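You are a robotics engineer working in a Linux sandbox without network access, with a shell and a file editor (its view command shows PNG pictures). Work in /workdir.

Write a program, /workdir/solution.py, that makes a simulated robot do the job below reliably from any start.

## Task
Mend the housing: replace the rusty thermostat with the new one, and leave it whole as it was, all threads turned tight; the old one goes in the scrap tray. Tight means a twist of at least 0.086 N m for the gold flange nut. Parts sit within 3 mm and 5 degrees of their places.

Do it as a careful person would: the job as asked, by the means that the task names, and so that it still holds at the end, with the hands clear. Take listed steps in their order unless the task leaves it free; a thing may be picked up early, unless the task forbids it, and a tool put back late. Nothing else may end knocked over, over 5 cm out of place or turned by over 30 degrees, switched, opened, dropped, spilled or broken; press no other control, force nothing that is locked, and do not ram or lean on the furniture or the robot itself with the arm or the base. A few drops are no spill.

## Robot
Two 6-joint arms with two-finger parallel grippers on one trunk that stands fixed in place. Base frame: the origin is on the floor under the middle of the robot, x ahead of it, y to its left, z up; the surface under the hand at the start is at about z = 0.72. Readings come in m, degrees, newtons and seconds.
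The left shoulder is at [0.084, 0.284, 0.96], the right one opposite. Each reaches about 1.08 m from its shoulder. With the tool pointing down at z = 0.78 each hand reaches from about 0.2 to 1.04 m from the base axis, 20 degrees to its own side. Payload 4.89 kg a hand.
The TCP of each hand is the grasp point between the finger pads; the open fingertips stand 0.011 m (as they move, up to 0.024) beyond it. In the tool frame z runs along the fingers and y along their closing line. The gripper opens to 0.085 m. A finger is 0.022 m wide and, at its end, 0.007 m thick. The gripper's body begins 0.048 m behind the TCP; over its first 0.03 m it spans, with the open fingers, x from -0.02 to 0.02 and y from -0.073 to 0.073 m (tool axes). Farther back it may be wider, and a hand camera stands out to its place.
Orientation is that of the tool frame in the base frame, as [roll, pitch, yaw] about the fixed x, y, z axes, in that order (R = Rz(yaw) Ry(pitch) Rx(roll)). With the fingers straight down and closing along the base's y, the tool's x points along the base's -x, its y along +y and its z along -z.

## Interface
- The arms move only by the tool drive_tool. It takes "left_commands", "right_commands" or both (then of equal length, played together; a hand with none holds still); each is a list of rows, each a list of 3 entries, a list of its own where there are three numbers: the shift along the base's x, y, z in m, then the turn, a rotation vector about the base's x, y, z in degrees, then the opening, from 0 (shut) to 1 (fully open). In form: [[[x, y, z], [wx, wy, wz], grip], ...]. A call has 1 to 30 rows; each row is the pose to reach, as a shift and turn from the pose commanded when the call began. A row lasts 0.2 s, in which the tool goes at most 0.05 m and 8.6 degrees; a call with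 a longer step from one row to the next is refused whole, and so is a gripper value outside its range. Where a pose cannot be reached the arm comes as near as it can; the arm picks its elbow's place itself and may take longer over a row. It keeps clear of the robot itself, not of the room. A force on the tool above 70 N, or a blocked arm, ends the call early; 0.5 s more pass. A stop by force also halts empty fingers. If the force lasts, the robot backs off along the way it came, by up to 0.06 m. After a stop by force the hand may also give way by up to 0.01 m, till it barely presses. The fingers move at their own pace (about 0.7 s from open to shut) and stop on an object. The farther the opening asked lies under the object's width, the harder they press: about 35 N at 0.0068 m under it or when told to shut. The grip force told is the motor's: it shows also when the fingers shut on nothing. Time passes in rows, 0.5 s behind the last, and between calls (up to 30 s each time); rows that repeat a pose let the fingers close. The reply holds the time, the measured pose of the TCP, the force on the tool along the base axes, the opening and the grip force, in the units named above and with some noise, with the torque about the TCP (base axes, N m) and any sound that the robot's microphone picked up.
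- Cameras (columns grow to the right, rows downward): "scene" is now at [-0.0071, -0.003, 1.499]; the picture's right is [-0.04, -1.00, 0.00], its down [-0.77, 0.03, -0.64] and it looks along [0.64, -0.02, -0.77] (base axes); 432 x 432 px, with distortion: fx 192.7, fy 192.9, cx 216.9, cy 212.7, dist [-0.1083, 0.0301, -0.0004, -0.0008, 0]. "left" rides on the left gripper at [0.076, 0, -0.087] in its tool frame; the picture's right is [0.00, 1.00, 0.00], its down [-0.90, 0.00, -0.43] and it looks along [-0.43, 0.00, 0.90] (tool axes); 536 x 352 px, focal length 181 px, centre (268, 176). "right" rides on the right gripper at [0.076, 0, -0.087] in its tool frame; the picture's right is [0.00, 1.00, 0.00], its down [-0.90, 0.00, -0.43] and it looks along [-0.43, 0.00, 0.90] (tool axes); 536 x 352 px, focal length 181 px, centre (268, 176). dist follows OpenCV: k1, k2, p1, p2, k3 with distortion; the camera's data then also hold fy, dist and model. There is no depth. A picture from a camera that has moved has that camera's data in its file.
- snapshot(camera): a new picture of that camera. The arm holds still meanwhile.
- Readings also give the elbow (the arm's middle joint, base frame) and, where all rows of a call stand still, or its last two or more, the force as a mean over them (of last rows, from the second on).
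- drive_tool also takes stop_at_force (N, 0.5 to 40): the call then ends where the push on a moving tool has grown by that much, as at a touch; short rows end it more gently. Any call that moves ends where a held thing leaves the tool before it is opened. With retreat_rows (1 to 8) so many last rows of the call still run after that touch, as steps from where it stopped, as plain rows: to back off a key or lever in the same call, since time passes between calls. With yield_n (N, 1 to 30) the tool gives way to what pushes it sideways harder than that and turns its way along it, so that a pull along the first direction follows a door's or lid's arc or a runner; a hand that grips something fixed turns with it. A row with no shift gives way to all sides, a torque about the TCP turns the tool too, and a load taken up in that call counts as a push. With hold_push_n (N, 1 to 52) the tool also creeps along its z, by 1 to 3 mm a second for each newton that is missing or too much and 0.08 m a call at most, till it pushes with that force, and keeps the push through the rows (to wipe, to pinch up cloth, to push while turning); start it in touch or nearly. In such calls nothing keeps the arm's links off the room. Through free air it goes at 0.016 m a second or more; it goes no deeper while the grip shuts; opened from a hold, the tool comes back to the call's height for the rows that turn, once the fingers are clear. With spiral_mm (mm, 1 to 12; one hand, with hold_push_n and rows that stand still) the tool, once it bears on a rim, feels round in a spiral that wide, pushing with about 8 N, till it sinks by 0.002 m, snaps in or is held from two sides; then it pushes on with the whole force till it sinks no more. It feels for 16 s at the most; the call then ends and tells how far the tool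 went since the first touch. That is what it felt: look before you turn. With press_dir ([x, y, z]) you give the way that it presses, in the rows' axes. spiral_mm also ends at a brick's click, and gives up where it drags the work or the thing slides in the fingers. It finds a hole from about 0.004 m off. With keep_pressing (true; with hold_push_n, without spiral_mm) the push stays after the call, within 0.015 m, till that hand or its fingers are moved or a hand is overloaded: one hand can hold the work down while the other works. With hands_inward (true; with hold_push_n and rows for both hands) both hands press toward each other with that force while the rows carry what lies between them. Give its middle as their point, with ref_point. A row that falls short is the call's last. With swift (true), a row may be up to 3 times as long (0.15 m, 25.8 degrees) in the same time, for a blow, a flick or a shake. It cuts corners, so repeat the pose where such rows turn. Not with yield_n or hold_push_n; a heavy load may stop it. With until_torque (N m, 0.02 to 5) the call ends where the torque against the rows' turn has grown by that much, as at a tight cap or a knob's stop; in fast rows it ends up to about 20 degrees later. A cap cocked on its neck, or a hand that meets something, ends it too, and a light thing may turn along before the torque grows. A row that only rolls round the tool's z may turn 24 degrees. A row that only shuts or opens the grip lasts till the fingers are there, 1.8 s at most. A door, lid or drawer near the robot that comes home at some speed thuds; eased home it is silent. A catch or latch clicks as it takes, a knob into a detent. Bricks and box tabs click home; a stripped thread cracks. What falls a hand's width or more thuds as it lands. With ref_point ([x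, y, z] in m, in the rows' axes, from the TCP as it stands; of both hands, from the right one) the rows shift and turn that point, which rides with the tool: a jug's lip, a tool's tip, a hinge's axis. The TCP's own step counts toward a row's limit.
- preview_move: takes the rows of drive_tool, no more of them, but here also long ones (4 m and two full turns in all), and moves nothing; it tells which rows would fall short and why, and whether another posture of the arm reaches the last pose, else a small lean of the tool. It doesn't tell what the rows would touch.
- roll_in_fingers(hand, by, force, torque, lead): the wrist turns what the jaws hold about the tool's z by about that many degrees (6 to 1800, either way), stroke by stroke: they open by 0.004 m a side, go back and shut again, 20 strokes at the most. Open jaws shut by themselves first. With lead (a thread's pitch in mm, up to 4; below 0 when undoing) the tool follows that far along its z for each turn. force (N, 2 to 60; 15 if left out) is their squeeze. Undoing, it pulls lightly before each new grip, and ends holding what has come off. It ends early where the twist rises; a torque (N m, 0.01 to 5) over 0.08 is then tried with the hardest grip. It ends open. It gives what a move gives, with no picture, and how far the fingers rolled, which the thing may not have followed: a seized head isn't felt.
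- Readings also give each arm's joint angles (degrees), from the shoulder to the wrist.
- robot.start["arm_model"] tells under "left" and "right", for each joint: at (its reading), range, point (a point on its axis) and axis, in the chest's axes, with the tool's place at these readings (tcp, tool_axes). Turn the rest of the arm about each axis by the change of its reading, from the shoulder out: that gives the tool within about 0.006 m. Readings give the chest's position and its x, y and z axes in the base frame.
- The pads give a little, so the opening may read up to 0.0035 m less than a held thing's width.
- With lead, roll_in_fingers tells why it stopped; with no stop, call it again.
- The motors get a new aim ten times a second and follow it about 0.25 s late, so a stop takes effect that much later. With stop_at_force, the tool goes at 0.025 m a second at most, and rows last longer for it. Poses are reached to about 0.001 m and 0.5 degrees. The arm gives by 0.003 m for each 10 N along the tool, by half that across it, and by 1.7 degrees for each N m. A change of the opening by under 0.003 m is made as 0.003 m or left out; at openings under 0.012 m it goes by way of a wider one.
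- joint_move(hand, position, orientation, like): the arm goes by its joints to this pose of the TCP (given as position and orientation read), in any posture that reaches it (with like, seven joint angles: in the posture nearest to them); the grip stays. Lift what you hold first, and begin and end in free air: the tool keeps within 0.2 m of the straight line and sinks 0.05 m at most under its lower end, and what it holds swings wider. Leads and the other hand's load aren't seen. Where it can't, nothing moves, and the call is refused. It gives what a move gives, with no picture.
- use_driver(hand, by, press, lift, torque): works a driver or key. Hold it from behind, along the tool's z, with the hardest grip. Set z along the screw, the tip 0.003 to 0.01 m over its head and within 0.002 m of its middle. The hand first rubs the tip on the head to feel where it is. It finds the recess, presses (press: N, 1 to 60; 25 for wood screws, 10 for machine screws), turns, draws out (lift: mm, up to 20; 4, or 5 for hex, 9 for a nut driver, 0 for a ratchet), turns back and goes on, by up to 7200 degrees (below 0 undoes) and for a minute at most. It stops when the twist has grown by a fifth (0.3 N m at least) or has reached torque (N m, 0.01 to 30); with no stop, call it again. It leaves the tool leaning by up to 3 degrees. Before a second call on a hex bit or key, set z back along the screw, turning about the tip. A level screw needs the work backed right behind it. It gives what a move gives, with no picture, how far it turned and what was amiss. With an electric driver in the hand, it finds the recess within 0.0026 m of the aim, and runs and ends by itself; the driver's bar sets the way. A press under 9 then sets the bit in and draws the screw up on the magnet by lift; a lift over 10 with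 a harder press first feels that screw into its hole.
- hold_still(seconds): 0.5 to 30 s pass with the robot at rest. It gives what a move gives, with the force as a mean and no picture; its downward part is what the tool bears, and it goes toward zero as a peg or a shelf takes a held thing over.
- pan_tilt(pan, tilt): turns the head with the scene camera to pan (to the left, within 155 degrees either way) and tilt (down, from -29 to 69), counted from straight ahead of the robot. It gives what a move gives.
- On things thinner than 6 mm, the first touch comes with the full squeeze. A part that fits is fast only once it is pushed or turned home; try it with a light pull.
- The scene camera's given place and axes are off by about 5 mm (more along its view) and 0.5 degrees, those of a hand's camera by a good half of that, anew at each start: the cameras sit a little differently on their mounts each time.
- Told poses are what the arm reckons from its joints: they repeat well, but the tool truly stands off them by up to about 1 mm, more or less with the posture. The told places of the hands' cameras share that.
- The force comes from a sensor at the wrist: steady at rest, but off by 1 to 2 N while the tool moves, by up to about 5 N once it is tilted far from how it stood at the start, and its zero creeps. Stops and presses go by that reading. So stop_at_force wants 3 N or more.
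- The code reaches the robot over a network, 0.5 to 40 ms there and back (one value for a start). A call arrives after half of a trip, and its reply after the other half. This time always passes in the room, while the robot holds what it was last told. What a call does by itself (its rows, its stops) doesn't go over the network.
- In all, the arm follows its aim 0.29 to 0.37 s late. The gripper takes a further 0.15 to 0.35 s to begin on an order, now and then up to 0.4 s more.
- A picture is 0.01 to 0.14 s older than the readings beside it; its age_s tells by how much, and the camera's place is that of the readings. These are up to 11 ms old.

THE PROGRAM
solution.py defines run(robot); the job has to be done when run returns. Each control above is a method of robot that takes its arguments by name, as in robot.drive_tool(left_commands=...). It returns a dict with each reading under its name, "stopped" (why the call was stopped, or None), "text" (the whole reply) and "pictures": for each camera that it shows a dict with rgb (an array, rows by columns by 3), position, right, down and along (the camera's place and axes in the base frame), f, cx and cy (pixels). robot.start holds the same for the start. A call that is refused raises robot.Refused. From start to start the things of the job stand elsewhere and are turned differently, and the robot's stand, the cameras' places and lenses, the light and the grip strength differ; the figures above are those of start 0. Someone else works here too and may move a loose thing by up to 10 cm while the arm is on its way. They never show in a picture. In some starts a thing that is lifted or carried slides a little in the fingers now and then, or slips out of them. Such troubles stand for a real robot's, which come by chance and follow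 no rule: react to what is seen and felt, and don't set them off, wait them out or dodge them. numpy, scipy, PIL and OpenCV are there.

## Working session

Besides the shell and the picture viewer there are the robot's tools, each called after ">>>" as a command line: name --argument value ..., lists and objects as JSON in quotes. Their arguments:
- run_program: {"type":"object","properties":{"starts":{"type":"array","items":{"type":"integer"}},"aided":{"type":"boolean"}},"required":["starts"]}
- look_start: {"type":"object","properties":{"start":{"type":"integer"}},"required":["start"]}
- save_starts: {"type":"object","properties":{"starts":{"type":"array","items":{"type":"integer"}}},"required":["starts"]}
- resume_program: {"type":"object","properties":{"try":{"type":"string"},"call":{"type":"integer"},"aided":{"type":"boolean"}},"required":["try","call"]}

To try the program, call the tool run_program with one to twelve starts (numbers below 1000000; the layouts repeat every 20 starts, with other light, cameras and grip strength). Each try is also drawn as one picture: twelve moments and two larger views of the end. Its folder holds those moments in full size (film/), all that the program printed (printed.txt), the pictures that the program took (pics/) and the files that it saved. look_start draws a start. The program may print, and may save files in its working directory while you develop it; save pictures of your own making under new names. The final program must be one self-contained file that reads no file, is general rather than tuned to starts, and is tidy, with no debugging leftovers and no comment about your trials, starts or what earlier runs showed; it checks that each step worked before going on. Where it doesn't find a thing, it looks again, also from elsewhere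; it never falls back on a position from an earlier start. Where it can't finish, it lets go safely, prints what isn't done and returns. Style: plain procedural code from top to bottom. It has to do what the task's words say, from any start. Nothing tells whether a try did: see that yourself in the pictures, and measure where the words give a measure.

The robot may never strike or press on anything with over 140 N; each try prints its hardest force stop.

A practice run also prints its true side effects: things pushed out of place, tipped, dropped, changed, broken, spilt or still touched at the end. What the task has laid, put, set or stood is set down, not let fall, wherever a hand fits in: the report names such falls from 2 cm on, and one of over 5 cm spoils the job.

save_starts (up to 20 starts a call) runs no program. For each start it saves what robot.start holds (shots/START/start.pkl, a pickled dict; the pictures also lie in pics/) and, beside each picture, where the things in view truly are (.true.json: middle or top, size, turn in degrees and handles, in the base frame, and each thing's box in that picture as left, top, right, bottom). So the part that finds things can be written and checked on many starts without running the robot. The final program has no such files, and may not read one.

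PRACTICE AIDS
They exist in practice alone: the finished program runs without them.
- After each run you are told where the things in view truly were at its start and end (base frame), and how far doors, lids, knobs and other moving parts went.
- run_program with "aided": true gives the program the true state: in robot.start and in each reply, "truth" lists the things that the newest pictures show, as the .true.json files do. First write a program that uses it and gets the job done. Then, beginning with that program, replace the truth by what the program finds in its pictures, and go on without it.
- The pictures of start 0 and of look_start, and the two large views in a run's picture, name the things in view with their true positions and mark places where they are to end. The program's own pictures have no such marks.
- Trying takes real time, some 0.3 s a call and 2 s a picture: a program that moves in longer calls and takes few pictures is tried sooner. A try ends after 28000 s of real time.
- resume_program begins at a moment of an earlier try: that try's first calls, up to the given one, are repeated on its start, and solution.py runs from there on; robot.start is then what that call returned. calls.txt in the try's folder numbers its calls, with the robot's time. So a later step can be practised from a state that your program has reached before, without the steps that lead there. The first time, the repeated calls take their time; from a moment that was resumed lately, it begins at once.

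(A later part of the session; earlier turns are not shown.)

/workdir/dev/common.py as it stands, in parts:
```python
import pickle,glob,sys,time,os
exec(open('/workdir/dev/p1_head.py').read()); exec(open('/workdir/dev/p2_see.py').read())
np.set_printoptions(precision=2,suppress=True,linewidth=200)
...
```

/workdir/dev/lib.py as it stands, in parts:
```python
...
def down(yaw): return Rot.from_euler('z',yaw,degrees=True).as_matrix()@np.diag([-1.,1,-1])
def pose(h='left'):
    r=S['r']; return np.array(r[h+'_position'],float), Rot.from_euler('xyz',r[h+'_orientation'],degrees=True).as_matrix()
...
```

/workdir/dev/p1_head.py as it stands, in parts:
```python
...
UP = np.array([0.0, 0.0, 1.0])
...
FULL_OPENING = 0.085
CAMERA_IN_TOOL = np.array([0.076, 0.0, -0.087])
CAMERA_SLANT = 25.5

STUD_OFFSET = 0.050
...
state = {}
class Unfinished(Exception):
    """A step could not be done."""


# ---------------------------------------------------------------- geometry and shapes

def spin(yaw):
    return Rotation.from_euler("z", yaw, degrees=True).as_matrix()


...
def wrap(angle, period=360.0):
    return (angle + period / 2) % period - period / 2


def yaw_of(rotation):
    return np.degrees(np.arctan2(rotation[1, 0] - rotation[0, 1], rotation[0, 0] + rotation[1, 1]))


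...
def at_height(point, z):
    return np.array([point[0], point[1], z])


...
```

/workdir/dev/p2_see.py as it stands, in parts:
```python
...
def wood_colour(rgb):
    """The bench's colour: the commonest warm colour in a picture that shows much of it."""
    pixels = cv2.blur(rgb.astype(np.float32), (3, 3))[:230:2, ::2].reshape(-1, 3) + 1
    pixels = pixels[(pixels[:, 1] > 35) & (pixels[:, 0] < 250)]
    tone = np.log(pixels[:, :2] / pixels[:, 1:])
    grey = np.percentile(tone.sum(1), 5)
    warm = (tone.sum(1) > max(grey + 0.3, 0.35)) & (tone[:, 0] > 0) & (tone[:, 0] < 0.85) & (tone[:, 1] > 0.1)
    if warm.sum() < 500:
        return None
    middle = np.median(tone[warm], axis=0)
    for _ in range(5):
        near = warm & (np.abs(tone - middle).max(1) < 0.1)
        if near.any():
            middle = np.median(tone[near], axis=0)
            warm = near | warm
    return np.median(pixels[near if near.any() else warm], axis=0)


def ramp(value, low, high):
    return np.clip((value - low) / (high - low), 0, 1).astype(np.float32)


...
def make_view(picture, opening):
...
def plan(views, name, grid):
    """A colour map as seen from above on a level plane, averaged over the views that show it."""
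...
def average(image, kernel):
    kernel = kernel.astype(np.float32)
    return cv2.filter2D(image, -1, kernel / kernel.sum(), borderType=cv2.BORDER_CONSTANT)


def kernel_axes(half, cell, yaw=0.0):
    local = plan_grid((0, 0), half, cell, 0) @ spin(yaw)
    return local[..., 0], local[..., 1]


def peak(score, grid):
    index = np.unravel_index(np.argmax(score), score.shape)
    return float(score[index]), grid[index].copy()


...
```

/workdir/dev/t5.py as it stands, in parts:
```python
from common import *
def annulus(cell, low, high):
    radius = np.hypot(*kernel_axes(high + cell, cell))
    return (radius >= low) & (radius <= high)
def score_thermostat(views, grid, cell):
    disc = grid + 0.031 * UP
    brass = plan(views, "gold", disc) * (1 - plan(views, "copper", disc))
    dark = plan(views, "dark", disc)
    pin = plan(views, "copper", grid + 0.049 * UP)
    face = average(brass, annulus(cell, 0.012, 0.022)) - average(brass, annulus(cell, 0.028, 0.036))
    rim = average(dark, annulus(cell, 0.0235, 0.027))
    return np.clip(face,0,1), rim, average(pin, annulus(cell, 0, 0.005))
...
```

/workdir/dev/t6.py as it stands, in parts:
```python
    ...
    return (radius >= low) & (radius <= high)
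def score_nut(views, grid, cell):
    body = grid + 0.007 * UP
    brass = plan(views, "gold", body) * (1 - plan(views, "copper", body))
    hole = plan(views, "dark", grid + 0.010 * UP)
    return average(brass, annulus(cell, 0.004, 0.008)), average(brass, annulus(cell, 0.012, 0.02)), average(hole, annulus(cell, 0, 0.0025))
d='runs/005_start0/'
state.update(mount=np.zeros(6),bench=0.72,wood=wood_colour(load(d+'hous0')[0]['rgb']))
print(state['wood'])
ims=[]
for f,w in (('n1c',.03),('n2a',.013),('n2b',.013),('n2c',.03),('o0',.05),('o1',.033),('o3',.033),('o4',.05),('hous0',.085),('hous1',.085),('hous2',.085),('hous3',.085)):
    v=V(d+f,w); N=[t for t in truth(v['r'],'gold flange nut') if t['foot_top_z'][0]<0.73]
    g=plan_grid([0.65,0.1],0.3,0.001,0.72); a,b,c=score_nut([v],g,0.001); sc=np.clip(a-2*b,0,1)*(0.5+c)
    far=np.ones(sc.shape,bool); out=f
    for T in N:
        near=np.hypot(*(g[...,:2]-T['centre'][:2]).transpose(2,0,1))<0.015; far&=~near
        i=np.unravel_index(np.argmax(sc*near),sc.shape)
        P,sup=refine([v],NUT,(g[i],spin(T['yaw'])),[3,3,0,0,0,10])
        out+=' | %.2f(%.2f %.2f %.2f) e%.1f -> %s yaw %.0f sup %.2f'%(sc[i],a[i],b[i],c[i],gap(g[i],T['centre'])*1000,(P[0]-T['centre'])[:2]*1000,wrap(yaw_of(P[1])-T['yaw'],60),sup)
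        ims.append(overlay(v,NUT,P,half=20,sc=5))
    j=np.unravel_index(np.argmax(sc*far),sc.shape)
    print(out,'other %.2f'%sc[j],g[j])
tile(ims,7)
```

```bash
cd /workdir; python3 - <<'E'
import re
s=open('dev/p2_see.py').read()
old=s[s.index("    middle = np.median(tone[warm], axis=0)\n"):s.index("def ramp(")]
new='''    near = warm
    for _ in range(5):
        closer = warm & (np.abs(tone - np.median(tone[near], axis=0)).max(1) < 0.1)
        near = closer if closer.any() else near
    return np.median(pixels[near], axis=0)


'''
s=s.replace(old,new)
s=s.replace('''def peak(score, grid):''','''def annulus(cell, low, high):
    radius = np.hypot(*kernel_axes(high + cell, cell))
    return (radius >= low) & (radius <= high)


def distances(grid, point):
    return np.hypot(grid[..., 0] - point[0], grid[..., 1] - point[1])


def peak(score, grid):''')
s+='''

def score_nut(views, grid, cell):
    body = grid + 0.007 * UP
    brass = plan(views, "gold", body) * (1 - plan(views, "copper", body))
    around = average(brass, annulus(cell, 0.012, 0.02))
    ring_shape = average(brass, annulus(cell, 0.004, 0.008)) - around - np.maximum(around - 0.25, 0)
    hole = average(plan(views, "dark", grid + 0.010 * UP), annulus(cell, 0, 0.0025))
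    return [(np.maximum(ring_shape, 0) * (0.5 + hole), yaw) for yaw in (0, 20, 40)]


def score_thermostat(views, grid, cell):
    disc = grid + 0.031 * UP
    brass = plan(views, "gold", disc) * (1 - plan(views, "copper", disc))
    face = average(brass, annulus(cell, 0.012, 0.022)) - average(brass, annulus(cell, 0.028, 0.036))
    rim = average(plan(views, "dark", disc), annulus(cell, 0.0235, 0.027))
    pin = average(plan(views, "copper", grid + 0.049 * UP), annulus(cell, 0, 0.005))
    return [(1.5 * np.maximum(face, 0) * (0.3 + rim) * (0.3 + pin), 0)]


def score_outlet(views, grid, cell):
    dark = plan(views, "dark", grid + 0.007 * UP) * (1 - plan(views, "is red", grid + 0.007 * UP))
    mouth = average(plan(views, "dark", grid + 0.058 * UP), annulus(cell, 0, 0.014))
    scores = []
    for yaw in range(0, 180, 5):
        x, y = kernel_axes(0.08, cell, yaw)
        outside = np.minimum(np.hypot(x, y) - 0.034, np.hypot(np.maximum(np.abs(x) - 0.05, 0), y) - 0.011)
        edge = average(dark, (outside < 0) & (outside > -0.01)) - average(dark, (outside > 0.003) & (outside < 0.013))
        scores.append((2 * np.maximum(edge, 0) * mouth, yaw))
    return scores


def bare_distance(views, grid, cell):
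    """For each point of the bench: how far it is to anything that isn't bare wood."""
    wood = np.max([average(plan([view], "is wood", grid), np.ones((3, 3))) for view in views], axis=0)
    return cv2.distanceTransform(np.pad(wood > 0.55, 1).astype(np.uint8), cv2.DIST_L2, 5)[1:-1, 1:-1] * cell
'''
open('dev/p2_see.py','w').write(s)
E
cat > dev/p3_move.py <<'E'


# ---------------------------------------------------------------- moving the hand

def hand(side="left"):
    """A hand's measured pose; its rotation is none with the fingers down and the camera behind."""
    reply = state["reply"]
    tool = Rotation.from_euler("xyz", reply[side + "_orientation"], degrees=True).as_matrix()
    return np.array(reply[side + "_position"], float), tool @ np.diag([-1.0, 1.0, -1.0])


def width():
    return state["reply"]["left_grip_width"]


def wrist_yaw(rotation):
    return WRIST_MIDDLE + wrap(yaw_of(rotation) - WRIST_MIDDLE)


def drive(rows, **options):
    """Play rows of (position, rotation, opening). Returns why the robot stopped early, if it did."""
    for first in range(0, len(rows), 30):
        position, rotation, _ = state["aim"]
        batch = rows[first:first + 30]
        commands = [[(row[0] - position).tolist(), Rotation.from_matrix(row[1] @ rotation.T).as_rotvec(degrees=True).tolist(),
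                     float(np.clip(row[2] / FULL_OPENING, 0, 1))] for row in batch]
        state["reply"] = state["robot"].drive_tool(left_commands=commands, **options)
        stopped = state["reply"]["stopped"]
        state["aim"] = hand() + batch[-1][2:] if stopped else batch[-1]
        if state["held"] and width() < 0.001:
            raise Slipped(state["held"])
        if stopped:
            return stopped
    return None


def rows_to(start, position=None, rotation=None, opening=None, step=0.04, roll=23.9):
    """Rows from a row on: the fingers move first, then the wrist rolls, then the hand goes straight."""
    position = start[0] if position is None else np.asarray(position, float)
    rotation = start[1] if rotation is None else rotation
    opening = start[2] if opening is None else opening
    rows = [(start[0], start[1], opening)] if opening != start[2] else []
    yaws = wrist_yaw(start[1]), wrist_yaw(rotation)
    leans = start[1] @ spin(-yaws[0]), rotation @ spin(-yaws[1])
    if abs(yaws[1] - yaws[0]) > 1:
        count = int(np.ceil(abs(yaws[1] - yaws[0]) / roll - 0.05))
        rows += [(start[0], leans[0] @ spin(yaw), opening) for yaw in np.linspace(*yaws, max(count, 1) + 1)[1:]]
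    tipping = Rotation.from_matrix(leans[1] @ leans[0].T).as_rotvec(degrees=True)
    count = int(np.ceil(max(np.linalg.norm(position - start[0]) / step, np.linalg.norm(tipping) / 7.5) - 1e-6))
    for share in np.linspace(0, 1, max(count, 0 if rows else 1) + 1)[1:]:
        rows.append((start[0] + share * (position - start[0]), turn(share * tipping) @ leans[0] @ spin(yaws[1]), opening))
    return rows


def move(position=None, rotation=None, opening=None, step=0.04, roll=23.9, wait=0, **options):
    rows = rows_to(state["aim"], position, rotation, opening, step, roll)
    return drive(rows + rows[-1:] * wait, **options)


def settle(position, rotation, tolerance=0.0004):
    """In free air: take up the play of the joints till the hand reads as at this pose."""
    for _ in range(3):
        now = hand()
        state["aim"] = now + state["aim"][2:]
        angle = np.degrees(Rotation.from_matrix(now[1].T @ rotation).magnitude())
        if np.linalg.norm(now[0] - position) < tolerance and angle < tolerance * 1000:
            break
        move(position, rotation)
    if np.linalg.norm(hand()[0] - position) > 0.006:
        raise Unfinished(f"the hand could not get to {np.round(position, 3)}")


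def travel(position, rotation, height=None, opening=None, via=()):
    """Rise to a safe height, go across and come down."""
    start = state["aim"]
    height = state["bench"] + TRAVEL_HEIGHT if height is None else height
    rows = rows_to(start, at_height(start[0], height)) if start[0][2] < height - 0.002 else [start]
    for point in list(via) + [position]:
        rows += rows_to(rows[-1], at_height(point, max(height, position[2])), rotation, opening)
    if position[2] < height:
        rows += rows_to(rows[-1], position)
    if drive(rows):
        raise Unfinished("the hand met something on its way")
    settle(position, rotation, 0.003)


def lower(z, force=4.0):
    """Go straight down to a height, or till the hand touches. Returns whether it touched."""
    return bool(move(at_height(state["aim"][0], z), step=0.004, stop_at_force=force))


def let_go(opening):
    state["held"] = None
    move(opening=opening)


def look():
    picture = state["robot"].snapshot(camera="left")["pictures"]["left"]
    if state["wood"] is None:
        state["wood"] = wood_colour(picture["rgb"])
    return None if state["wood"] is None else make_view(picture, width())


def look_at(target, distance, yaw, slant=CAMERA_SLANT):
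    """A picture with the target in its middle, taken from a distance and at a slant from above."""
    rotation = spin(yaw) @ turn([0, CAMERA_SLANT - slant, 0])
    along = rotation @ turn([0, -CAMERA_SLANT, 0]) @ -UP
    travel(target - distance * along - rotation @ CAMERA_ON_HAND, rotation)
    return look()


def park_right_hand():
    shift = RIGHT_PARK - hand("right")[0]
    shares = np.linspace(0, 1, int(np.linalg.norm(shift) / 0.04) + 2)[1:31]
    state["reply"] = state["robot"].drive_tool(right_commands=[[(shift * s).tolist(), [0, 0, 0], 1] for s in shares])
E
python3 - <<'E'
s=open('/workdir/dev/p1_head.py').read()
s=s.replace('''CAMERA_IN_TOOL = np.array([0.076, 0.0, -0.087])
CAMERA_SLANT = 25.5
''','''CAMERA_ON_HAND = np.array([-0.076, 0.0, 0.087])
CAMERA_SLANT = 25.5
FINGER_REACH = 0.024
WRIST_MIDDLE = -25.0
RIGHT_PARK = np.array([0.40, -0.42, 1.12])
TRAVEL_HEIGHT = 0.16
CARRY_HEIGHT = 0.098
''').replace('''    """A step could not be done."""
''','''    """A step could not be done."""


class Slipped(Exception):
    """The part in the fingers has left them."""
''')
open('/workdir/dev/p1_head.py','w').write(s)
E
python3 - <<'E'
import numpy as np
from scipy.spatial.transform import Rotation
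turn=lambda v: Rotation.from_rotvec(v,degrees=True).as_matrix()
print(turn([0,-25.5,0])@-np.array([0,0,1.]), np.diag([-1.,1,-1])@np.array([-0.4303,0,0.9027]))
E
```

```text
[ 0.4305111   0.         -0.90258528] [ 0.4303  0.     -0.9027]
```

```bash
cd /workdir; python3 - <<'E'
s=open('dev/p4_job.py').read()
s=s.replace('''def locate(name):''','''def aside(rotation, angle):
    """The hand rolled by an angle, toward the middle of the wrist's range."""
    yaw = wrist_yaw(rotation)
    return spin(yaw + (angle if yaw < WRIST_MIDDLE else -angle))


def locate(name):''')
s=s.replace('spin(yaw_of(rotation) - 70), opening','aside(rotation, 70), opening')
s=s.replace('120: (-90,), 180: (-90,)','120: (90,), 180: (90,)')
s=s.replace('spin(yaw_of(rotation) + across[0])','aside(rotation, across[0])').replace('spin(yaw_of(rotation) + angle)','aside(rotation, angle)')
open('dev/p4_job.py','w').write(s)
E
dev/build.sh dev
```

```text
983 solution.py
```

>>> run_program --starts '[0,1,2]' --aided true

```text
start 0: the program ran to its end; ended at 376 s after 239 calls; force stops 0; side effects: none; picture: runs/008_start0/film.png
truly, at the start (base frame, m): new thermostat middle [0.692, 0.193, 0.745], turned 22.0 degrees; coolant outlet middle [0.739, 0.077, 0.809], turned -135.0 degrees; gold flange nut middle [0.774, 0.112, 0.799], turned -135.0 degrees; gold flange nut middle [0.704, 0.042, 0.799], turned -135.0 degrees; scrap tray top [0.52, -0.064, 0.724], turned -104.0 degrees; leaflet middle [0.775, -0.166, 0.853], turned -149.0 degrees; scrap tray middle [0.52, -0.064, 0.735], turned -104.0 degrees; piston middle [0.762, 0.27, 0.733], turned 135.0 degrees; inner pad middle [0.815, 0.322, 0.728], turned -45.0 degrees; green box left front ear middle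 [0.891, 0.435, 0.721], turned to -0.0 degrees (shut 90.0, open 0.0); dust boot middle [0.841, 0.186, 0.728], turned 135.0 degrees; outer pad middle [0.903, 0.234, 0.728], turned -43.0 degrees; green box inner wall middle [0.943, 0.309, 0.721], turned to -0.0 degrees (shut 90.0, open 0.0)
truly, at the end (base frame, m): coolant outlet middle [0.738, 0.077, 0.809], turned -135.0 degrees; gold flange nut middle [0.611, 0.101, 0.725], turned -14.0 degrees; gold flange nut middle [0.649, -0.017, 0.725], turned -17.0 degrees; rusty thermostat middle [0.52, -0.064, 0.749], turned -135.0 degrees; scrap tray top [0.52, -0.064, 0.724], turned -104.0 degrees; scrap tray middle [0.52, -0.064, 0.735], turned -104.0 degrees; leaflet middle [0.775, -0.166, 0.853], turned -149.0 degrees; dust boot middle [0.841, 0.186, 0.728], turned 135.0 degrees; piston middle [0.762, 0.27, 0.733], turned 135.0 degrees; outer pad middle [0.903, 0.234, 0.728], turned -43.0 degrees; grease tub middle [0.955, 0.137, 0.732], turned -135.0 degrees; inner pad middle [0.815, 0.322, 0.728], turned -45.0 degrees
truly, parts that move: green box left front ear turns from 90 (shut) to 0 (open) degrees: -0 at the start, -0 to -0 on the way, -0 at the end; green box inner wall turns from 90 (shut) to 0 (open) degrees: -0 at the start, -0 to -0 on the way, -0 at the end; green box wall top turns from 90 (shut) to 0 (open) degrees: -0 at the start, -0 to -0 on the way, -0 at the end; green box front wall turns from 90 (shut) to 0 (open) degrees: -0 at the start, -0 to -0 on the way, -0 at the end; green box right front ear turns from 90 (shut) to 0 (open) degrees: -0 at the start, -0 to -0 on the way, -0 at the end
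Not done: Unfinished('the first nut could not be picked up')
t 376.1 calls 239 pics 43

start 1: the program crashed; ended at 28 s after 18 calls; force stops 0; side effects: none; picture: runs/008_start1/film.png
truly, at the start (base frame, m): new thermostat middle [0.663, -0.011, 0.745], turned 124.0 degrees; coolant outlet middle [0.774, 0.112, 0.809], turned -135.0 degrees; gold flange nut middle [0.81, 0.148, 0.799], turned -135.0 degrees; scrap tray top [0.544, -0.075, 0.724], turned 150.0 degrees; scrap tray middle [0.544, -0.075, 0.735], turned 150.0 degrees; piston middle [0.798, 0.305, 0.733], turned 135.0 degrees; leaflet middle [0.862, -0.156, 0.853], turned -134.0 degrees; inner pad middle [0.85, 0.358, 0.728], turned -45.0 degrees; dust boot middle [0.876, 0.221, 0.728], turned 135.0 degrees
truly, at the end (base frame, m): new thermostat middle [0.663, -0.011, 0.745], turned 124.0 degrees; coolant outlet middle [0.774, 0.112, 0.809], turned -135.0 degrees; gold flange nut middle [0.81, 0.148, 0.799], turned -135.0 degrees; gold flange nut middle [0.739, 0.077, 0.799], turned -135.0 degrees; scrap tray top [0.544, -0.075, 0.724], turned 150.0 degrees; scrap tray middle [0.544, -0.075, 0.735], turned 150.0 degrees; leaflet middle [0.862, -0.156, 0.853], turned -134.0 degrees; dust boot middle [0.876, 0.221, 0.728], turned 135.0 degrees; piston middle [0.798, 0.305, 0.733], turned 135.0 degrees; outer pad middle [0.938, 0.269, 0.728], turned -43.0 degrees; grease tub middle [0.99, 0.173, 0.732], turned -135.0 degrees; inner pad middle [0.85, 0.358, 0.728], turned -45.0 degrees
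truly, parts that move: green box inner wall turns from 90 (shut) to 0 (open) degrees: -0 at the start, -0 to -0 on the way, -0 at the end; green box wall top turns from 90 (shut) to 0 (open) degrees: -0 at the start, -0 to -0 on the way, -0 at the end; green box left front ear turns from 90 (shut) to 0 (open) degrees: -0 at the start, -0 to -0 on the way, -0 at the end; green box front wall turns from 90 (shut) to 0 (open) degrees: -0 at the start, -0 to -0 on the way, -0 at the end; green box right front ear turns from 90 (shut) to 0 (open) degrees: -0 at the start, -0 to -0 on the way, -0 at the end
t 27.6 calls 17 pics 6
Traceback (most recent call last):
  File "solution.py", line 980, in run
    _real_run(_Spy(robot))
    ~~~~~~~~~^^^^^^^^^^^^^
  File "solution.py", line 921, in run
    mend()
    ~~~~^^
  File "solution.py", line 883, in mend
    unscrew(name, side)
    ~~~~~~~^^^^^^^^^^^^
  File "solution.py", line 801, in unscrew
    travel(position + 0.025 * UP, spin(first), opening=0.024)
    ~~~~~~^^^^^^^^^^^^^^^^^^^^^^^^^^^^^^^^^^^^^^^^^^^^^^^^^^^
  File "solution.py", line 506, in travel
    if drive(rows):
       ~~~~~^^^^^^
  File "solution.py", line 451, in drive
    state["reply"] = state["robot"].drive_tool(left_commands=commands, **options)
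                     ~~~~~~~~~~~~~~~~~~~~~~~~~^^^^^^^^^^^^^^^^^^^^^^^^^^^^^^^^^^^
  File "solution.py", line 944, in call
    r = getattr(s.r, name)(**kw); _L["calls"] += 1; w = _where()
Refused: row 3 steps farther than a row can; nothing moved

start 2: the program crashed; ended at 28 s after 18 calls; force stops 0; side effects: none; picture: runs/008_start2/film.png
truly, at the start (base frame, m): new thermostat middle [0.786, 0.145, 0.745], turned 85.0 degrees; coolant outlet middle [0.668, 0.148, 0.809], turned -135.0 degrees; gold flange nut middle [0.633, 0.112, 0.799], turned -135.0 degrees; scrap tray top [0.512, 0.044, 0.724], turned -139.0 degrees; leaflet middle [0.748, -0.113, 0.853], turned -134.0 degrees; scrap tray middle [0.512, 0.044, 0.735], turned -139.0 degrees; piston middle [0.692, 0.341, 0.733], turned 135.0 degrees; inner pad middle [0.744, 0.393, 0.728], turned -45.0 degrees
truly, at the end (base frame, m): new thermostat middle [0.786, 0.145, 0.745], turned 85.0 degrees; coolant outlet middle [0.668, 0.148, 0.809], turned -135.0 degrees; gold flange nut middle [0.704, 0.183, 0.799], turned -135.0 degrees; gold flange nut middle [0.633, 0.112, 0.799], turned -135.0 degrees; scrap tray top [0.512, 0.044, 0.724], turned -139.0 degrees; scrap tray middle [0.512, 0.044, 0.735], turned -139.0 degrees; leaflet middle [0.748, -0.113, 0.853], turned -134.0 degrees; dust boot middle [0.77, 0.257, 0.728], turned 135.0 degrees; piston middle [0.692, 0.341, 0.733], turned 135.0 degrees; outer pad middle [0.832, 0.305, 0.728], turned -43.0 degrees; grease tub middle [0.884, 0.208, 0.732], turned -135.0 degrees; inner pad middle [0.744, 0.393, 0.728], turned -45.0 degrees
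truly, parts that move: green box inner wall turns from 90 (shut) to 0 (open) degrees: -0 at the start, -0 to -0 on the way, -0 at the end; green box wall top turns from 90 (shut) to 0 (open) degrees: -0 at the start, -0 to -0 on the way, -0 at the end; green box left front ear turns from 90 (shut) to 0 (open) degrees: -0 at the start, -0 to -0 on the way, -0 at the end; green box front wall turns from 90 (shut) to 0 (open) degrees: -0 at the start, -0 to -0 on the way, -0 at the end; green box right front ear turns from 90 (shut) to 0 (open) degrees: -0 at the start, -0 to -0 on the way, -0 at the end
t 28.2 calls 17 pics 6
Traceback (most recent call last):
  File "solution.py", line 980, in run
    _real_run(_Spy(robot))
    ~~~~~~~~~^^^^^^^^^^^^^
  File "solution.py", line 921, in run
    mend()
    ~~~~^^
  File "solution.py", line 881, in mend
    state["places"]["new thermostat"] = search("new thermostat")
                                        ~~~~~~^^^^^^^^^^^^^^^^^^
  File "solution.py", line 642, in search
    view = overview(number)
  File "solution.py", line 570, in overview
    state["overview"] = look_at(on_housing(along, -ahead), 0.33, work_yaw() + yaw, 12)
                        ~~~~~~~^^^^^^^^^^^^^^^^^^^^^^^^^^^^^^^^^^^^^^^^^^^^^^^^^^^^^^^
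  File "solution.py", line 532, in look_at
    travel(target - distance * along - rotation @ CAMERA_ON_HAND, rotation)
    ~~~~~~^^^^^^^^^^^^^^^^^^^^^^^^^^^^^^^^^^^^^^^^^^^^^^^^^^^^^^^^^^^^^^^^^
  File "solution.py", line 506, in travel
    if drive(rows):
       ~~~~~^^^^^^
  File "solution.py", line 451, in drive
    state["reply"] = state["robot"].drive_tool(left_commands=commands, **options)
                     ~~~~~~~~~~~~~~~~~~~~~~~~~^^^^^^^^^^^^^^^^^^^^^^^^^^^^^^^^^^^
  File "solution.py", line 944, in call
    r = getattr(s.r, name)(**kw); _L["calls"] += 1; w = _where()
Refused: row 2 steps farther than a row can; nothing moved
```

```bash
cd /workdir; cut -c1-250 runs/008_start0/log.txt | grep -v "unscrew>regrip\|unscrew \[" | grep -v "= refine" | head -150
```

```text
#1 t2.3 park_right_hand [0.6733, 0.391, 1.0727] y0.0 F [-0.1, -0.4, 0.2] Tz 0.02 w 0.0852 g 0.1  
#2 t5.6 find_housing>look_at>travel [0.5882, 0.0312, 1.0069] y-45.0 F [-0.7, 0.0, -0.1] Tz 0.0 w 0.0852 g 0.0  
#3 PIC v001 find_housing>look_at>look held=None new thermostat [0.692, 0.193, 0.745] y22 t0 z0.720; coolant outlet [0.739, 0.077, 0.809] y-135 t0 z0.780; gold flange nut [0.774, 0.112, 0.799] y-135 t0 z0.794; gold flange nut [0.704, 0.042, 0.799] y-1
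   = spot_housing  (0.471, [0.743 0.078 0.72 ] y44.0 t0.0)
#4 t7.5 measure_housing>overview>look_at>travel [0.6333, 0.0347, 0.9405] y-46.0 F [-0.5, -0.6, -0.1] Tz -0.01 w 0.0852 g 0.0  
#5 PIC v002 measure_housing>overview>look_at>look held=None 
   = free_spot nut [ 0.647 -0.01   0.72 ]
#6 t10.4 measure_housing>travel [0.6465, -0.0104, 0.7638] y-46.0 F [-0.1, -0.5, 0.6] Tz -0.01 w 0.0204 g 0.0  
#7 t12.4 measure_housing>lower [0.6464, -0.0101, 0.7443] y-46.0 F [-0.3, -0.3, 1.4] Tz 0.02 w 0.0204 g 0.0 STOP stopped in row 7 (left hand): the force on the tool changed by as much as was asked; the commanded pose now li 
#8 t13.3 measure_housing [0.6463, -0.0099, 0.764] y-46.0 F [-0.6, -0.5, 0.0] Tz 0.03 w 0.0204 g 0.0  
#9 t15.1 measure_housing [0.6465, -0.01, 0.8436] y-46.0 F [0.1, -0.4, 0.1] Tz 0.03 w 0.0604 g 0.1  
#10 t17.8 measure_housing>look_at>travel [0.7388, 0.0735, 0.8746] y44.2 F [-0.5, -0.6, 0.1] Tz 0.01 w 0.0604 g 0.2  
#11 PIC v003 measure_housing>look_at>look held=None 
#12 t19.9 measure_housing>look_at>travel [0.7394, 0.0823, 0.8745] y-46.1 F [-0.3, -0.5, 0.0] Tz 0.02 w 0.0604 g 0.2  
#13 PIC v004 measure_housing>look_at>look held=None 
#14 t22.0 measure_housing>look_at>travel [0.7472, 0.0819, 0.8745] y-135.9 F [0.2, 0.4, 0.4] Tz 0.0 w 0.0604 g 0.1  
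#15 PIC v005 measure_housing>look_at>look held=None 
#16 t24.9 search>overview>look_at>travel [0.6289, 0.0319, 0.9418] y-45.3 F [-0.1, -0.5, 0.0] Tz -0.01 w 0.0604 g 0.0  
#17 PIC v006 search>overview>look_at>look held=None 
   = recognise new thermostat [0.6917 0.193  0.7203] y0.0 t0.0
#18 t28.5 unscrew>travel [0.7042, 0.042, 0.8457] y-164.9 F [-0.7, -0.3, -0.1] Tz 0.02 w 0.0244 g 0.0  
#19 t29.4 unscrew>take>settle [0.704, 0.0433, 0.8379] y-164.9 F [-0.2, -0.3, 0.1] Tz 0.02 w 0.0244 g 0.0  
#20 t30.2 unscrew>take>settle [0.704, 0.0423, 0.8379] y-164.9 F [-0.2, 0.2, -0.1] Tz 0.01 w 0.0244 g 0.0  
#21 t31.1 unscrew>take>settle [0.703, 0.0423, 0.8369] y-165.4 F [-0.1, 0.2, 0.4] Tz 0.01 w 0.0244 g 0.1  
#22 t32.6 unscrew>take>lower [0.7032, 0.0423, 0.8209] y-165.4 F [-0.1, -0.5, 0.5] Tz 0.01 w 0.0244 g 0.1  
#23 t33.4 unscrew>take>settle [0.7041, 0.0419, 0.8217] y-164.9 F [0.2, 0.1, 0.2] Tz 0.03 w 0.0244 g 0.1  
#24 t34.3 unscrew>take>settle [0.7039, 0.0421, 0.8218] y-164.9 F [-0.2, 0.0, 0.1] Tz 0.02 w 0.0244 g 0.1  
#25 t35.1 unscrew>take>settle [0.7031, 0.0432, 0.8208] y-164.9 F [-0.2, -0.4, 0.1] Tz 0.01 w 0.0244 g 0.0  
#26 t36.4 unscrew>take [0.7035, 0.0422, 0.8209] y-164.9 F [1.0, -3.3, 0.1] Tz 0.01 w 0.0128 g 34.2  
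#51 PIC v007 unscrew>look held=first nut gold flange nut [0.703, 0.042, 0.823] y-15 t0 z0.817
   = free_spot first nut [ 0.6471 -0.0142  0.7203]
#52 t111.5 lay_down>carry>travel [0.6467, -0.0137, 0.767] y-45.1 F [-0.5, 0.2, 0.5] Tz 0.02 w 0.0128 g 34.7  
#53 PIC v008 lay_down>look held=first nut gold flange nut [0.647, -0.014, 0.745] y-15 t0 z0.740
#54 t113.5 lay_down>put_down>lower [0.6467, -0.0137, 0.7471] y-45.1 F [0.2, 0.1, 1.7] Tz 0.01 w 0.0128 g 34.5 STOP stopped in row 8 (left hand): the force on the tool changed by as much as was asked; the commanded pose now li 
#55 t115.0 lay_down>put_down>let_go [0.6467, -0.0137, 0.747] y-45.1 F [-0.1, 0.0, 0.8] Tz 0.0 w 0.026 g 0.1  
#56 t116.1 lay_down>put_down [0.6467, -0.0136, 0.7868] y-45.1 F [0.3, 0.4, 0.2] Tz 0.0 w 0.026 g 0.1  
#57 PIC v009 lay_down>put_down>look held=None gold flange nut [0.647, -0.014, 0.725] y-15 t0 z0.720
#58 t120.2 unscrew>travel [0.775, 0.1131, 0.8465] y-164.7 F [-0.3, 0.2, 0.7] Tz 0.02 w 0.0232 g 0.1  
#59 t121.0 unscrew>take>settle [0.7742, 0.1134, 0.8375] y-165.2 F [-0.3, 0.1, 0.2] Tz 0.03 w 0.0232 g 0.1  
#60 t121.9 unscrew>take>settle [0.7745, 0.1127, 0.8376] y-164.8 F [0.0, 0.4, 0.1] Tz 0.01 w 0.0232 g 0.1  
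#61 t122.8 unscrew>take>settle [0.7745, 0.1136, 0.8374] y-164.9 F [-0.2, 0.3, 0.0] Tz 0.01 w 0.0232 g 0.1  
#62 t124.3 unscrew>take>lower [0.7745, 0.1136, 0.821] y-164.9 F [0.0, -0.1, 0.1] Tz 0.01 w 0.0232 g 0.1  
#63 t125.1 unscrew>take>settle [0.7749, 0.1124, 0.8221] y-164.9 F [-0.3, 0.0, 0.4] Tz 0.01 w 0.0232 g 0.0  
#64 t126.0 unscrew>take>settle [0.7746, 0.1136, 0.8211] y-165.4 F [-0.5, 0.3, 0.4] Tz 0.01 w 0.0232 g 0.1  
#65 t126.9 unscrew>take>settle [0.7738, 0.1127, 0.8212] y-164.9 F [-0.3, 0.0, 0.5] Tz 0.0 w 0.0232 g 0.0  
#66 t128.1 unscrew>take [0.7738, 0.1128, 0.8212] y-164.9 F [-0.2, 0.2, 0.2] Tz -0.01 w 0.0128 g 34.6  
#91 PIC v010 unscrew>look held=second nut gold flange nut [0.774, 0.113, 0.824] y-14 t0 z0.818
   = free_spot second nut [0.6111 0.1018 0.7203]
#92 t205.8 lay_down>carry>travel [0.6107, 0.1011, 0.7673] y-44.6 F [-0.7, 1.0, 0.3] Tz 0.01 w 0.0128 g 34.5  
#93 PIC v011 lay_down>look held=second nut gold flange nut [0.611, 0.101, 0.746] y-14 t0 z0.740
#94 t207.8 lay_down>put_down>lower [0.6108, 0.1011, 0.7468] y-44.6 F [0.1, 0.2, 0.7] Tz 0.01 w 0.0128 g 34.7 STOP stopped in row 7 (left hand): the force on the tool changed by as much as was asked; the commanded pose now li 
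#95 t209.1 lay_down>put_down>let_go [0.6108, 0.1011, 0.7468] y-44.6 F [-0.2, 0.4, 0.3] Tz 0.01 w 0.026 g 0.0  
#96 t210.1 lay_down>put_down [0.6108, 0.1013, 0.787] y-44.6 F [-0.1, -0.1, 0.2] Tz 0.0 w 0.026 g 0.0  
#97 PIC v012 lay_down>put_down>look held=None gold flange nut [0.611, 0.101, 0.725] y-14 t0 z0.720
#98 t212.1 overview>look_at>travel [0.6288, 0.0325, 0.941] y-45.1 F [0.0, 0.1, 0.1] Tz 0.01 w 0.026 g 0.1  
#99 PIC v013 overview>look_at>look held=None 
#100 t214.4 lift_out>travel [0.7395, 0.0771, 0.88] y-45.2 F [0.2, 0.0, 0.3] Tz 0.02 w 0.052 g 0.0  
#101 PIC v014 lift_out>look held=None 
#102 t215.3 lift_out>take>settle [0.7389, 0.0771, 0.8513] y-44.7 F [-0.3, 0.3, 0.6] Tz 0.02 w 0.052 g 0.1  
#103 t216.1 lift_out>take>settle [0.7389, 0.0783, 0.8515] y-44.7 F [-0.4, 0.0, 0.8] Tz 0.01 w 0.052 g 0.0  
#104 t217.0 lift_out>take>settle [0.7387, 0.0776, 0.8514] y-45.2 F [-0.9, -0.4, 0.8] Tz 0.01 w 0.052 g 0.1  
#105 t218.4 lift_out>take>lower [0.7387, 0.0772, 0.8351] y-45.2 F [-0.2, 0.0, 1.0] Tz 0.03 w 0.052 g 0.0  
#106 t219.3 lift_out>take>settle [0.7388, 0.0781, 0.8352] y-45.2 F [-0.7, 0.4, 0.9] Tz 0.01 w 0.052 g 0.1  
#107 t220.2 lift_out>take>settle [0.7387, 0.0781, 0.8353] y-44.7 F [-0.6, -0.1, 0.9] Tz 0.02 w 0.052 g 0.1  
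#108 t221.1 lift_out>take>settle [0.7394, 0.0775, 0.8354] y-44.7 F [-1.0, 0.3, 0.8] Tz 0.01 w 0.052 g 0.1  
#109 t222.3 lift_out>take [0.7394, 0.0777, 0.8354] y-44.7 F [-0.8, 0.4, 1.1] Tz 0.02 w 0.0328 g 34.3  
#110 t223.4 lift_out [0.7394, 0.0776, 0.8395] y-44.7 F [-0.6, 0.1, -0.5] Tz 0.0 w 0.0328 g 34.7  
#111 t225.4 lift_out [0.7393, 0.0774, 0.8734] y-44.7 F [-0.1, -0.2, -0.4] Tz 0.0 w 0.0328 g 34.9  
#112 PIC v015 lift_out>look held=outlet coolant outlet [0.739, 0.077, 0.847] y-135 t0 z0.818; rusty thermostat [0.739, 0.077, 0.773] y-135 t0 z0.748
   = free_spot outlet [0.5149 0.0737 0.7203]
#113 t227.9 lay_down>carry>travel [0.5148, 0.0731, 0.7957] y-44.7 F [-0.7, 0.2, 0.0] Tz 0.03 w 0.0328 g 34.9  
#114 PIC v016 lay_down>look held=outlet coolant outlet [0.515, 0.073, 0.769] y-135 t0 z0.740
#115 t230.1 lay_down>put_down>lower [0.5151, 0.0729, 0.7752] y-44.7 F [-0.2, 0.5, 1.6] Tz 0.03 w 0.0328 g 34.5 STOP stopped in row 8 (left hand): the force on the tool changed by as much as was asked; the commanded pose now li 
#116 t231.4 lay_down>put_down>let_go [0.5151, 0.073, 0.7752] y-44.7 F [-0.2, 0.3, 0.8] Tz 0.03 w 0.052 g 0.2  
#117 t232.7 lay_down>put_down [0.5151, 0.0734, 0.8205] y-44.7 F [-0.7, 0.3, 0.2] Tz 0.02 w 0.052 g 0.1  
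#118 PIC v017 lay_down>put_down>look held=None coolant outlet [0.515, 0.073, 0.749] y-135 t0 z0.720
#119 t234.6 locate_tray>overview>look_at>travel [0.6293, 0.0326, 0.9411] y-45.2 F [-0.3, -0.3, -0.1] Tz 0.0 w 0.052 g 0.0  
#120 PIC v018 locate_tray>overview>look_at>look held=None 
   = spot_tray  (0.980, [ 0.5199 -0.0633  0.7203] y75.0 t0.0)
#121 t237.3 look_at>travel [0.7377, 0.0747, 0.857] y-115.0 F [-0.7, 0.0, 1.5] Tz 0.03 w 0.052 g 0.1  
#122 PIC v019 look_at>look held=None 
#123 t240.0 lift_out>travel [0.7389, 0.0774, 0.8502] y-44.7 F [-0.2, -0.1, 0.6] Tz 0.01 w 0.03 g 0.1  
#124 PIC v020 lift_out>look held=None 
#125 t240.9 lift_out>take>settle [0.7391, 0.0783, 0.8311] y-44.7 F [-0.4, -0.4, 0.7] Tz 0.02 w 0.03 g 0.1  
#126 t241.8 lift_out>take>settle [0.7392, 0.0772, 0.8312] y-45.2 F [0.2, 0.0, 0.8] Tz 0.01 w 0.03 g 0.1  
#127 t242.6 lift_out>take>settle [0.7392, 0.0773, 0.8312] y-45.2 F [0.4, 0.2, 0.6] Tz 0.01 w 0.03 g 0.1  
#128 t244.1 lift_out>take>lower [0.7386, 0.0781, 0.8153] y-45.2 F [-0.6, 0.6, 0.6] Tz 0.03 w 0.03 g 0.0  
#129 t244.9 lift_out>take>settle [0.7386, 0.078, 0.8153] y-44.7 F [-0.3, 0.5, 0.5] Tz 0.04 w 0.03 g 0.0  
#130 t245.8 lift_out>take>settle [0.7397, 0.0769, 0.8152] y-44.7 F [-0.2, 0.2, 0.8] Tz 0.04 w 0.03 g 0.1  
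#131 t246.7 lift_out>take>settle [0.7383, 0.0777, 0.8153] y-45.2 F [0.2, 0.4, 0.3] Tz 0.02 w 0.03 g 0.0  
#132 t248.0 lift_out>take [0.7383, 0.0777, 0.8152] y-45.2 F [-0.1, 0.3, 0.3] Tz 0.01 w 0.014 g 35.3  
#133 t249.0 lift_out [0.7385, 0.0778, 0.819] y-45.2 F [-0.1, 0.1, -0.4] Tz 0.02 w 0.014 g 35.0  
#134 t252.4 lift_out [0.7387, 0.0778, 0.8851] y-45.2 F [0.0, 0.2, -0.3] Tz 0.02 w 0.014 g 34.9  
#135 PIC v021 lift_out>look held=old thermostat rusty thermostat [0.739, 0.077, 0.844] y-135 t0 z0.818
#136 t255.1 carry>travel [0.5193, -0.0632, 0.8323] y-45.2 F [-0.2, 0.5, -0.3] Tz 0.02 w 0.014 g 34.9  
#137 PIC v022 look held=old thermostat rusty thermostat [0.52, -0.064, 0.791] y-135 t0 z0.765
#138 t258.3 put_down>lower [0.5194, -0.0633, 0.7913] y-45.2 F [0.2, 0.3, 0.9] Tz 0.02 w 0.014 g 35.0 STOP stopped in row 13 (left hand): the force on the tool changed by as much as was asked; the commanded pose now l 
#139 t259.6 put_down>let_go [0.5194, -0.0633, 0.7912] y-45.2 F [0.0, 0.5, 0.5] Tz 0.02 w 0.0296 g 0.1  
#140 t260.6 put_down [0.5196, -0.0634, 0.8262] y-45.2 F [-0.5, 0.5, 0.1] Tz 0.03 w 0.0296 g 0.1  
#141 PIC v023 put_down>look held=None rusty thermostat [0.52, -0.064, 0.749] y-135 t0 z0.724
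#142 t263.9 fetch>locate>travel [0.6914, 0.1937, 0.8419] y-20.1 F [0.1, 0.0, 0.5] Tz 0.02 w 0.0296 g 0.1  
#143 PIC v024 fetch>locate>look held=None 
#144 t265.4 fetch>locate [0.6922, 0.1927, 0.8222] y-89.8 F [-0.2, -0.1, 0.8] Tz 0.03 w 0.0296 g 0.1  
#145 PIC v025 fetch>locate>look held=None 
   = recognise new thermostat [0.6923 0.193  0.7203] y0.0 t0.0
   = recognise new thermostat [0.6922 0.1931 0.7203] y0.0 t0.0
   = locate new thermostat [0.6922 0.1931 0.7203] y22.0 t0.0
#146 t267.5 fetch>take>settle [0.6919, 0.1929, 0.8035] y21.9 F [-0.1, 0.5, 0.8] Tz 0.04 w 0.0296 g 0.0  
#147 t268.4 fetch>take>settle [0.6917, 0.1929, 0.8034] y21.8 F [0.2, 0.0, 0.8] Tz 0.04 w 0.0296 g 0.0  
#148 t269.2 fetch>take>settle [0.6929, 0.1937, 0.8034] y22.2 F [-0.1, 0.2, 0.7] Tz 0.03 w 0.0296 g 0.0  
#149 t270.7 fetch>take>lower [0.6931, 0.1937, 0.7871] y22.2 F [-0.1, -0.5, 0.7] Tz 0.02 w 0.0296 g 0.1  
#150 t271.6 fetch>take>settle [0.6921, 0.1927, 0.7871] y22.2 F [-0.2, -0.1, 0.6] Tz 0.02 w 0.0296 g 0.1  
#151 t272.4 fetch>take>settle [0.6921, 0.1927, 0.7878] y21.8 F [-0.1, 0.2, 0.6] Tz 0.03 w 0.0296 g 0.1  
#152 t273.3 fetch>take>settle [0.6921, 0.1936, 0.787] y21.8 F [0.0, 0.3, 0.7] Tz 0.01 w 0.0296 g 0.0  
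#153 t274.8 fetch>take [0.6921, 0.1936, 0.7871] y21.8 F [-0.4, -0.1, 0.8] Tz 0.03 w 0.014 g 34.8  
#154 t276.6 fetch [0.6919, 0.1935, 0.787] y-68.1 F [-0.4, 0.4, 0.4] Tz 0.02 w 0.0216 g 0.0  
#155 t277.5 fetch>settle [0.692, 0.1936, 0.7871] y-68.0 F [-0.6, -0.1, 0.4] Tz 0.01 w 0.0216 g 0.1  
#156 t278.4 fetch>settle [0.6928, 0.1926, 0.7872] y-67.9 F [-0.5, 0.5, 0.3] Tz 0.01 w 0.0216 g 0.1  
#157 t279.2 fetch>settle [0.6917, 0.1929, 0.788] y-67.9 F [0.3, 0.5, 1.1] Tz 0.02 w 0.0216 g 0.2  
#158 t280.7 fetch [0.6917, 0.1929, 0.788] y-67.9 F [-0.1, 0.4, 1.1] Tz 0.01 w 0.014 g 35.2  
#159 t281.6 fetch [0.6915, 0.1927, 0.7978] y-67.9 F [-0.2, 0.3, -0.1] Tz 0.01 w 0.014 g 35.3  
#160 PIC v026 fetch>look held=new thermostat new thermostat [0.692, 0.193, 0.756] y22 t0 z0.730
#161 t284.9 seat>carry>travel [0.739, 0.0771, 0.8301] y14.9 F [0.1, 0.3, 0.0] Tz 0.03 w 0.014 g 35.3  
#162 PIC v027 seat>look held=new thermostat new thermostat [0.738, 0.077, 0.788] y105 t0 z0.762
#163 t285.8 seat>settle [0.7385, 0.0782, 0.8212] y15.4 F [0.0, 0.2, 0.2] Tz 0.03 w 0.014 g 35.2  
#164 t286.6 seat>settle [0.7385, 0.0781, 0.821] y14.9 F [-0.1, 0.0, 0.3] Tz 0.01 w 0.014 g 35.6  
#165 t287.5 seat>settle [0.7394, 0.0771, 0.8214] y14.8 F [-0.6, 0.2, 0.4] Tz 0.03 w 0.014 g 34.4  
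#166 t288.8 seat>lower [0.7397, 0.077, 0.8159] y14.9 F [-0.2, 0.1, 1.2] Tz 0.01 w 0.014 g 35.1 STOP stopped in row 3 (left hand): the force on the tool changed by as much as was asked; the commanded pose now li 
#167 t290.1 let_go [0.7397, 0.077, 0.8159] y14.9 F [-0.4, 0.1, 0.8] Tz 0.03 w 0.0296 g 0.1  
#168 t291.1  [0.7396, 0.0772, 0.8509] y14.9 F [-0.5, 0.2, 0.2] Tz 0.03 w 0.0296 g 0.1  
#169 PIC v028 look held=None new thermostat [0.739, 0.077, 0.773] y105 t0 z0.748
#170 t294.2 fetch>locate>travel [0.5151, 0.0731, 0.8398] y25.5 F [-0.6, 0.4, 1.0] Tz 0.03 w 0.0516 g 0.0  
#171 PIC v029 fetch>locate>look held=None 
#172 t295.7 fetch>locate [0.5149, 0.0728, 0.8209] y-44.7 F [-0.4, 0.2, 0.8] Tz 0.03 w 0.0516 g 0.0  
#173 PIC v030 fetch>locate>look held=None 
   = recognise outlet [0.5154 0.0733 0.7203] y45.2 t0.0
   = recognise outlet [0.5152 0.0733 0.7203] y45.1 t0.0
   = locate outlet [0.5152 0.0733 0.7203] y45.1 t0.0
#174 t297.9 fetch>take>settle [0.5148, 0.0738, 0.7908] y45.3 F [-0.2, 0.6, 1.0] Tz 0.03 w 0.0516 g 0.0  
#175 t298.8 fetch>take>settle [0.5159, 0.073, 0.7917] y44.7 F [-0.1, 0.1, 0.6] Tz 0.03 w 0.052 g 0.1  
#176 t299.6 fetch>take>settle [0.5145, 0.073, 0.7919] y45.2 F [0.0, -0.2, 0.4] Tz 0.01 w 0.0516 g 0.0  
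#177 t301.1 fetch>take>lower [0.5149, 0.0733, 0.7751] y45.2 F [-0.3, 0.7, 1.1] Tz 0.02 w 0.0516 g 0.0  
#178 t303.1 fetch>take [0.5149, 0.0733, 0.7752] y45.2 F [-0.6, 0.8, 2.4] Tz 0.01 w 0.0328 g 34.4  
#179 t305.3 fetch [0.5148, 0.0733, 0.7753] y-44.9 F [-0.3, 0.0, 0.8] Tz 0.03 w 0.042 g 0.1  
#180 t306.2 fetch>settle [0.5149, 0.0733, 0.7753] y-44.8 F [-0.4, -0.1, 0.8] Tz 0.02 w 0.042 g 0.0  
#181 t307.4 fetch [0.5149, 0.0733, 0.7753] y-44.8 F [-0.4, 0.2, 0.9] Tz 0.03 w 0.0328 g 35.3  
#182 t308.5 fetch [0.5153, 0.0734, 0.785] y-44.8 F [-0.3, 0.4, -0.5] Tz 0.01 w 0.0328 g 34.4  
#183 PIC v031 fetch>look held=outlet coolant outlet [0.515, 0.073, 0.758] y-135 t0 z0.729
#184 t311.2 seat>carry>travel [0.7398, 0.0776, 0.8722] y-45.3 F [-0.2, 0.4, 0.2] Tz 0.02 w 0.0328 g 34.8  
#185 PIC v032 seat>look held=outlet coolant outlet [0.74, 0.077, 0.846] y-136 t0 z0.816
```

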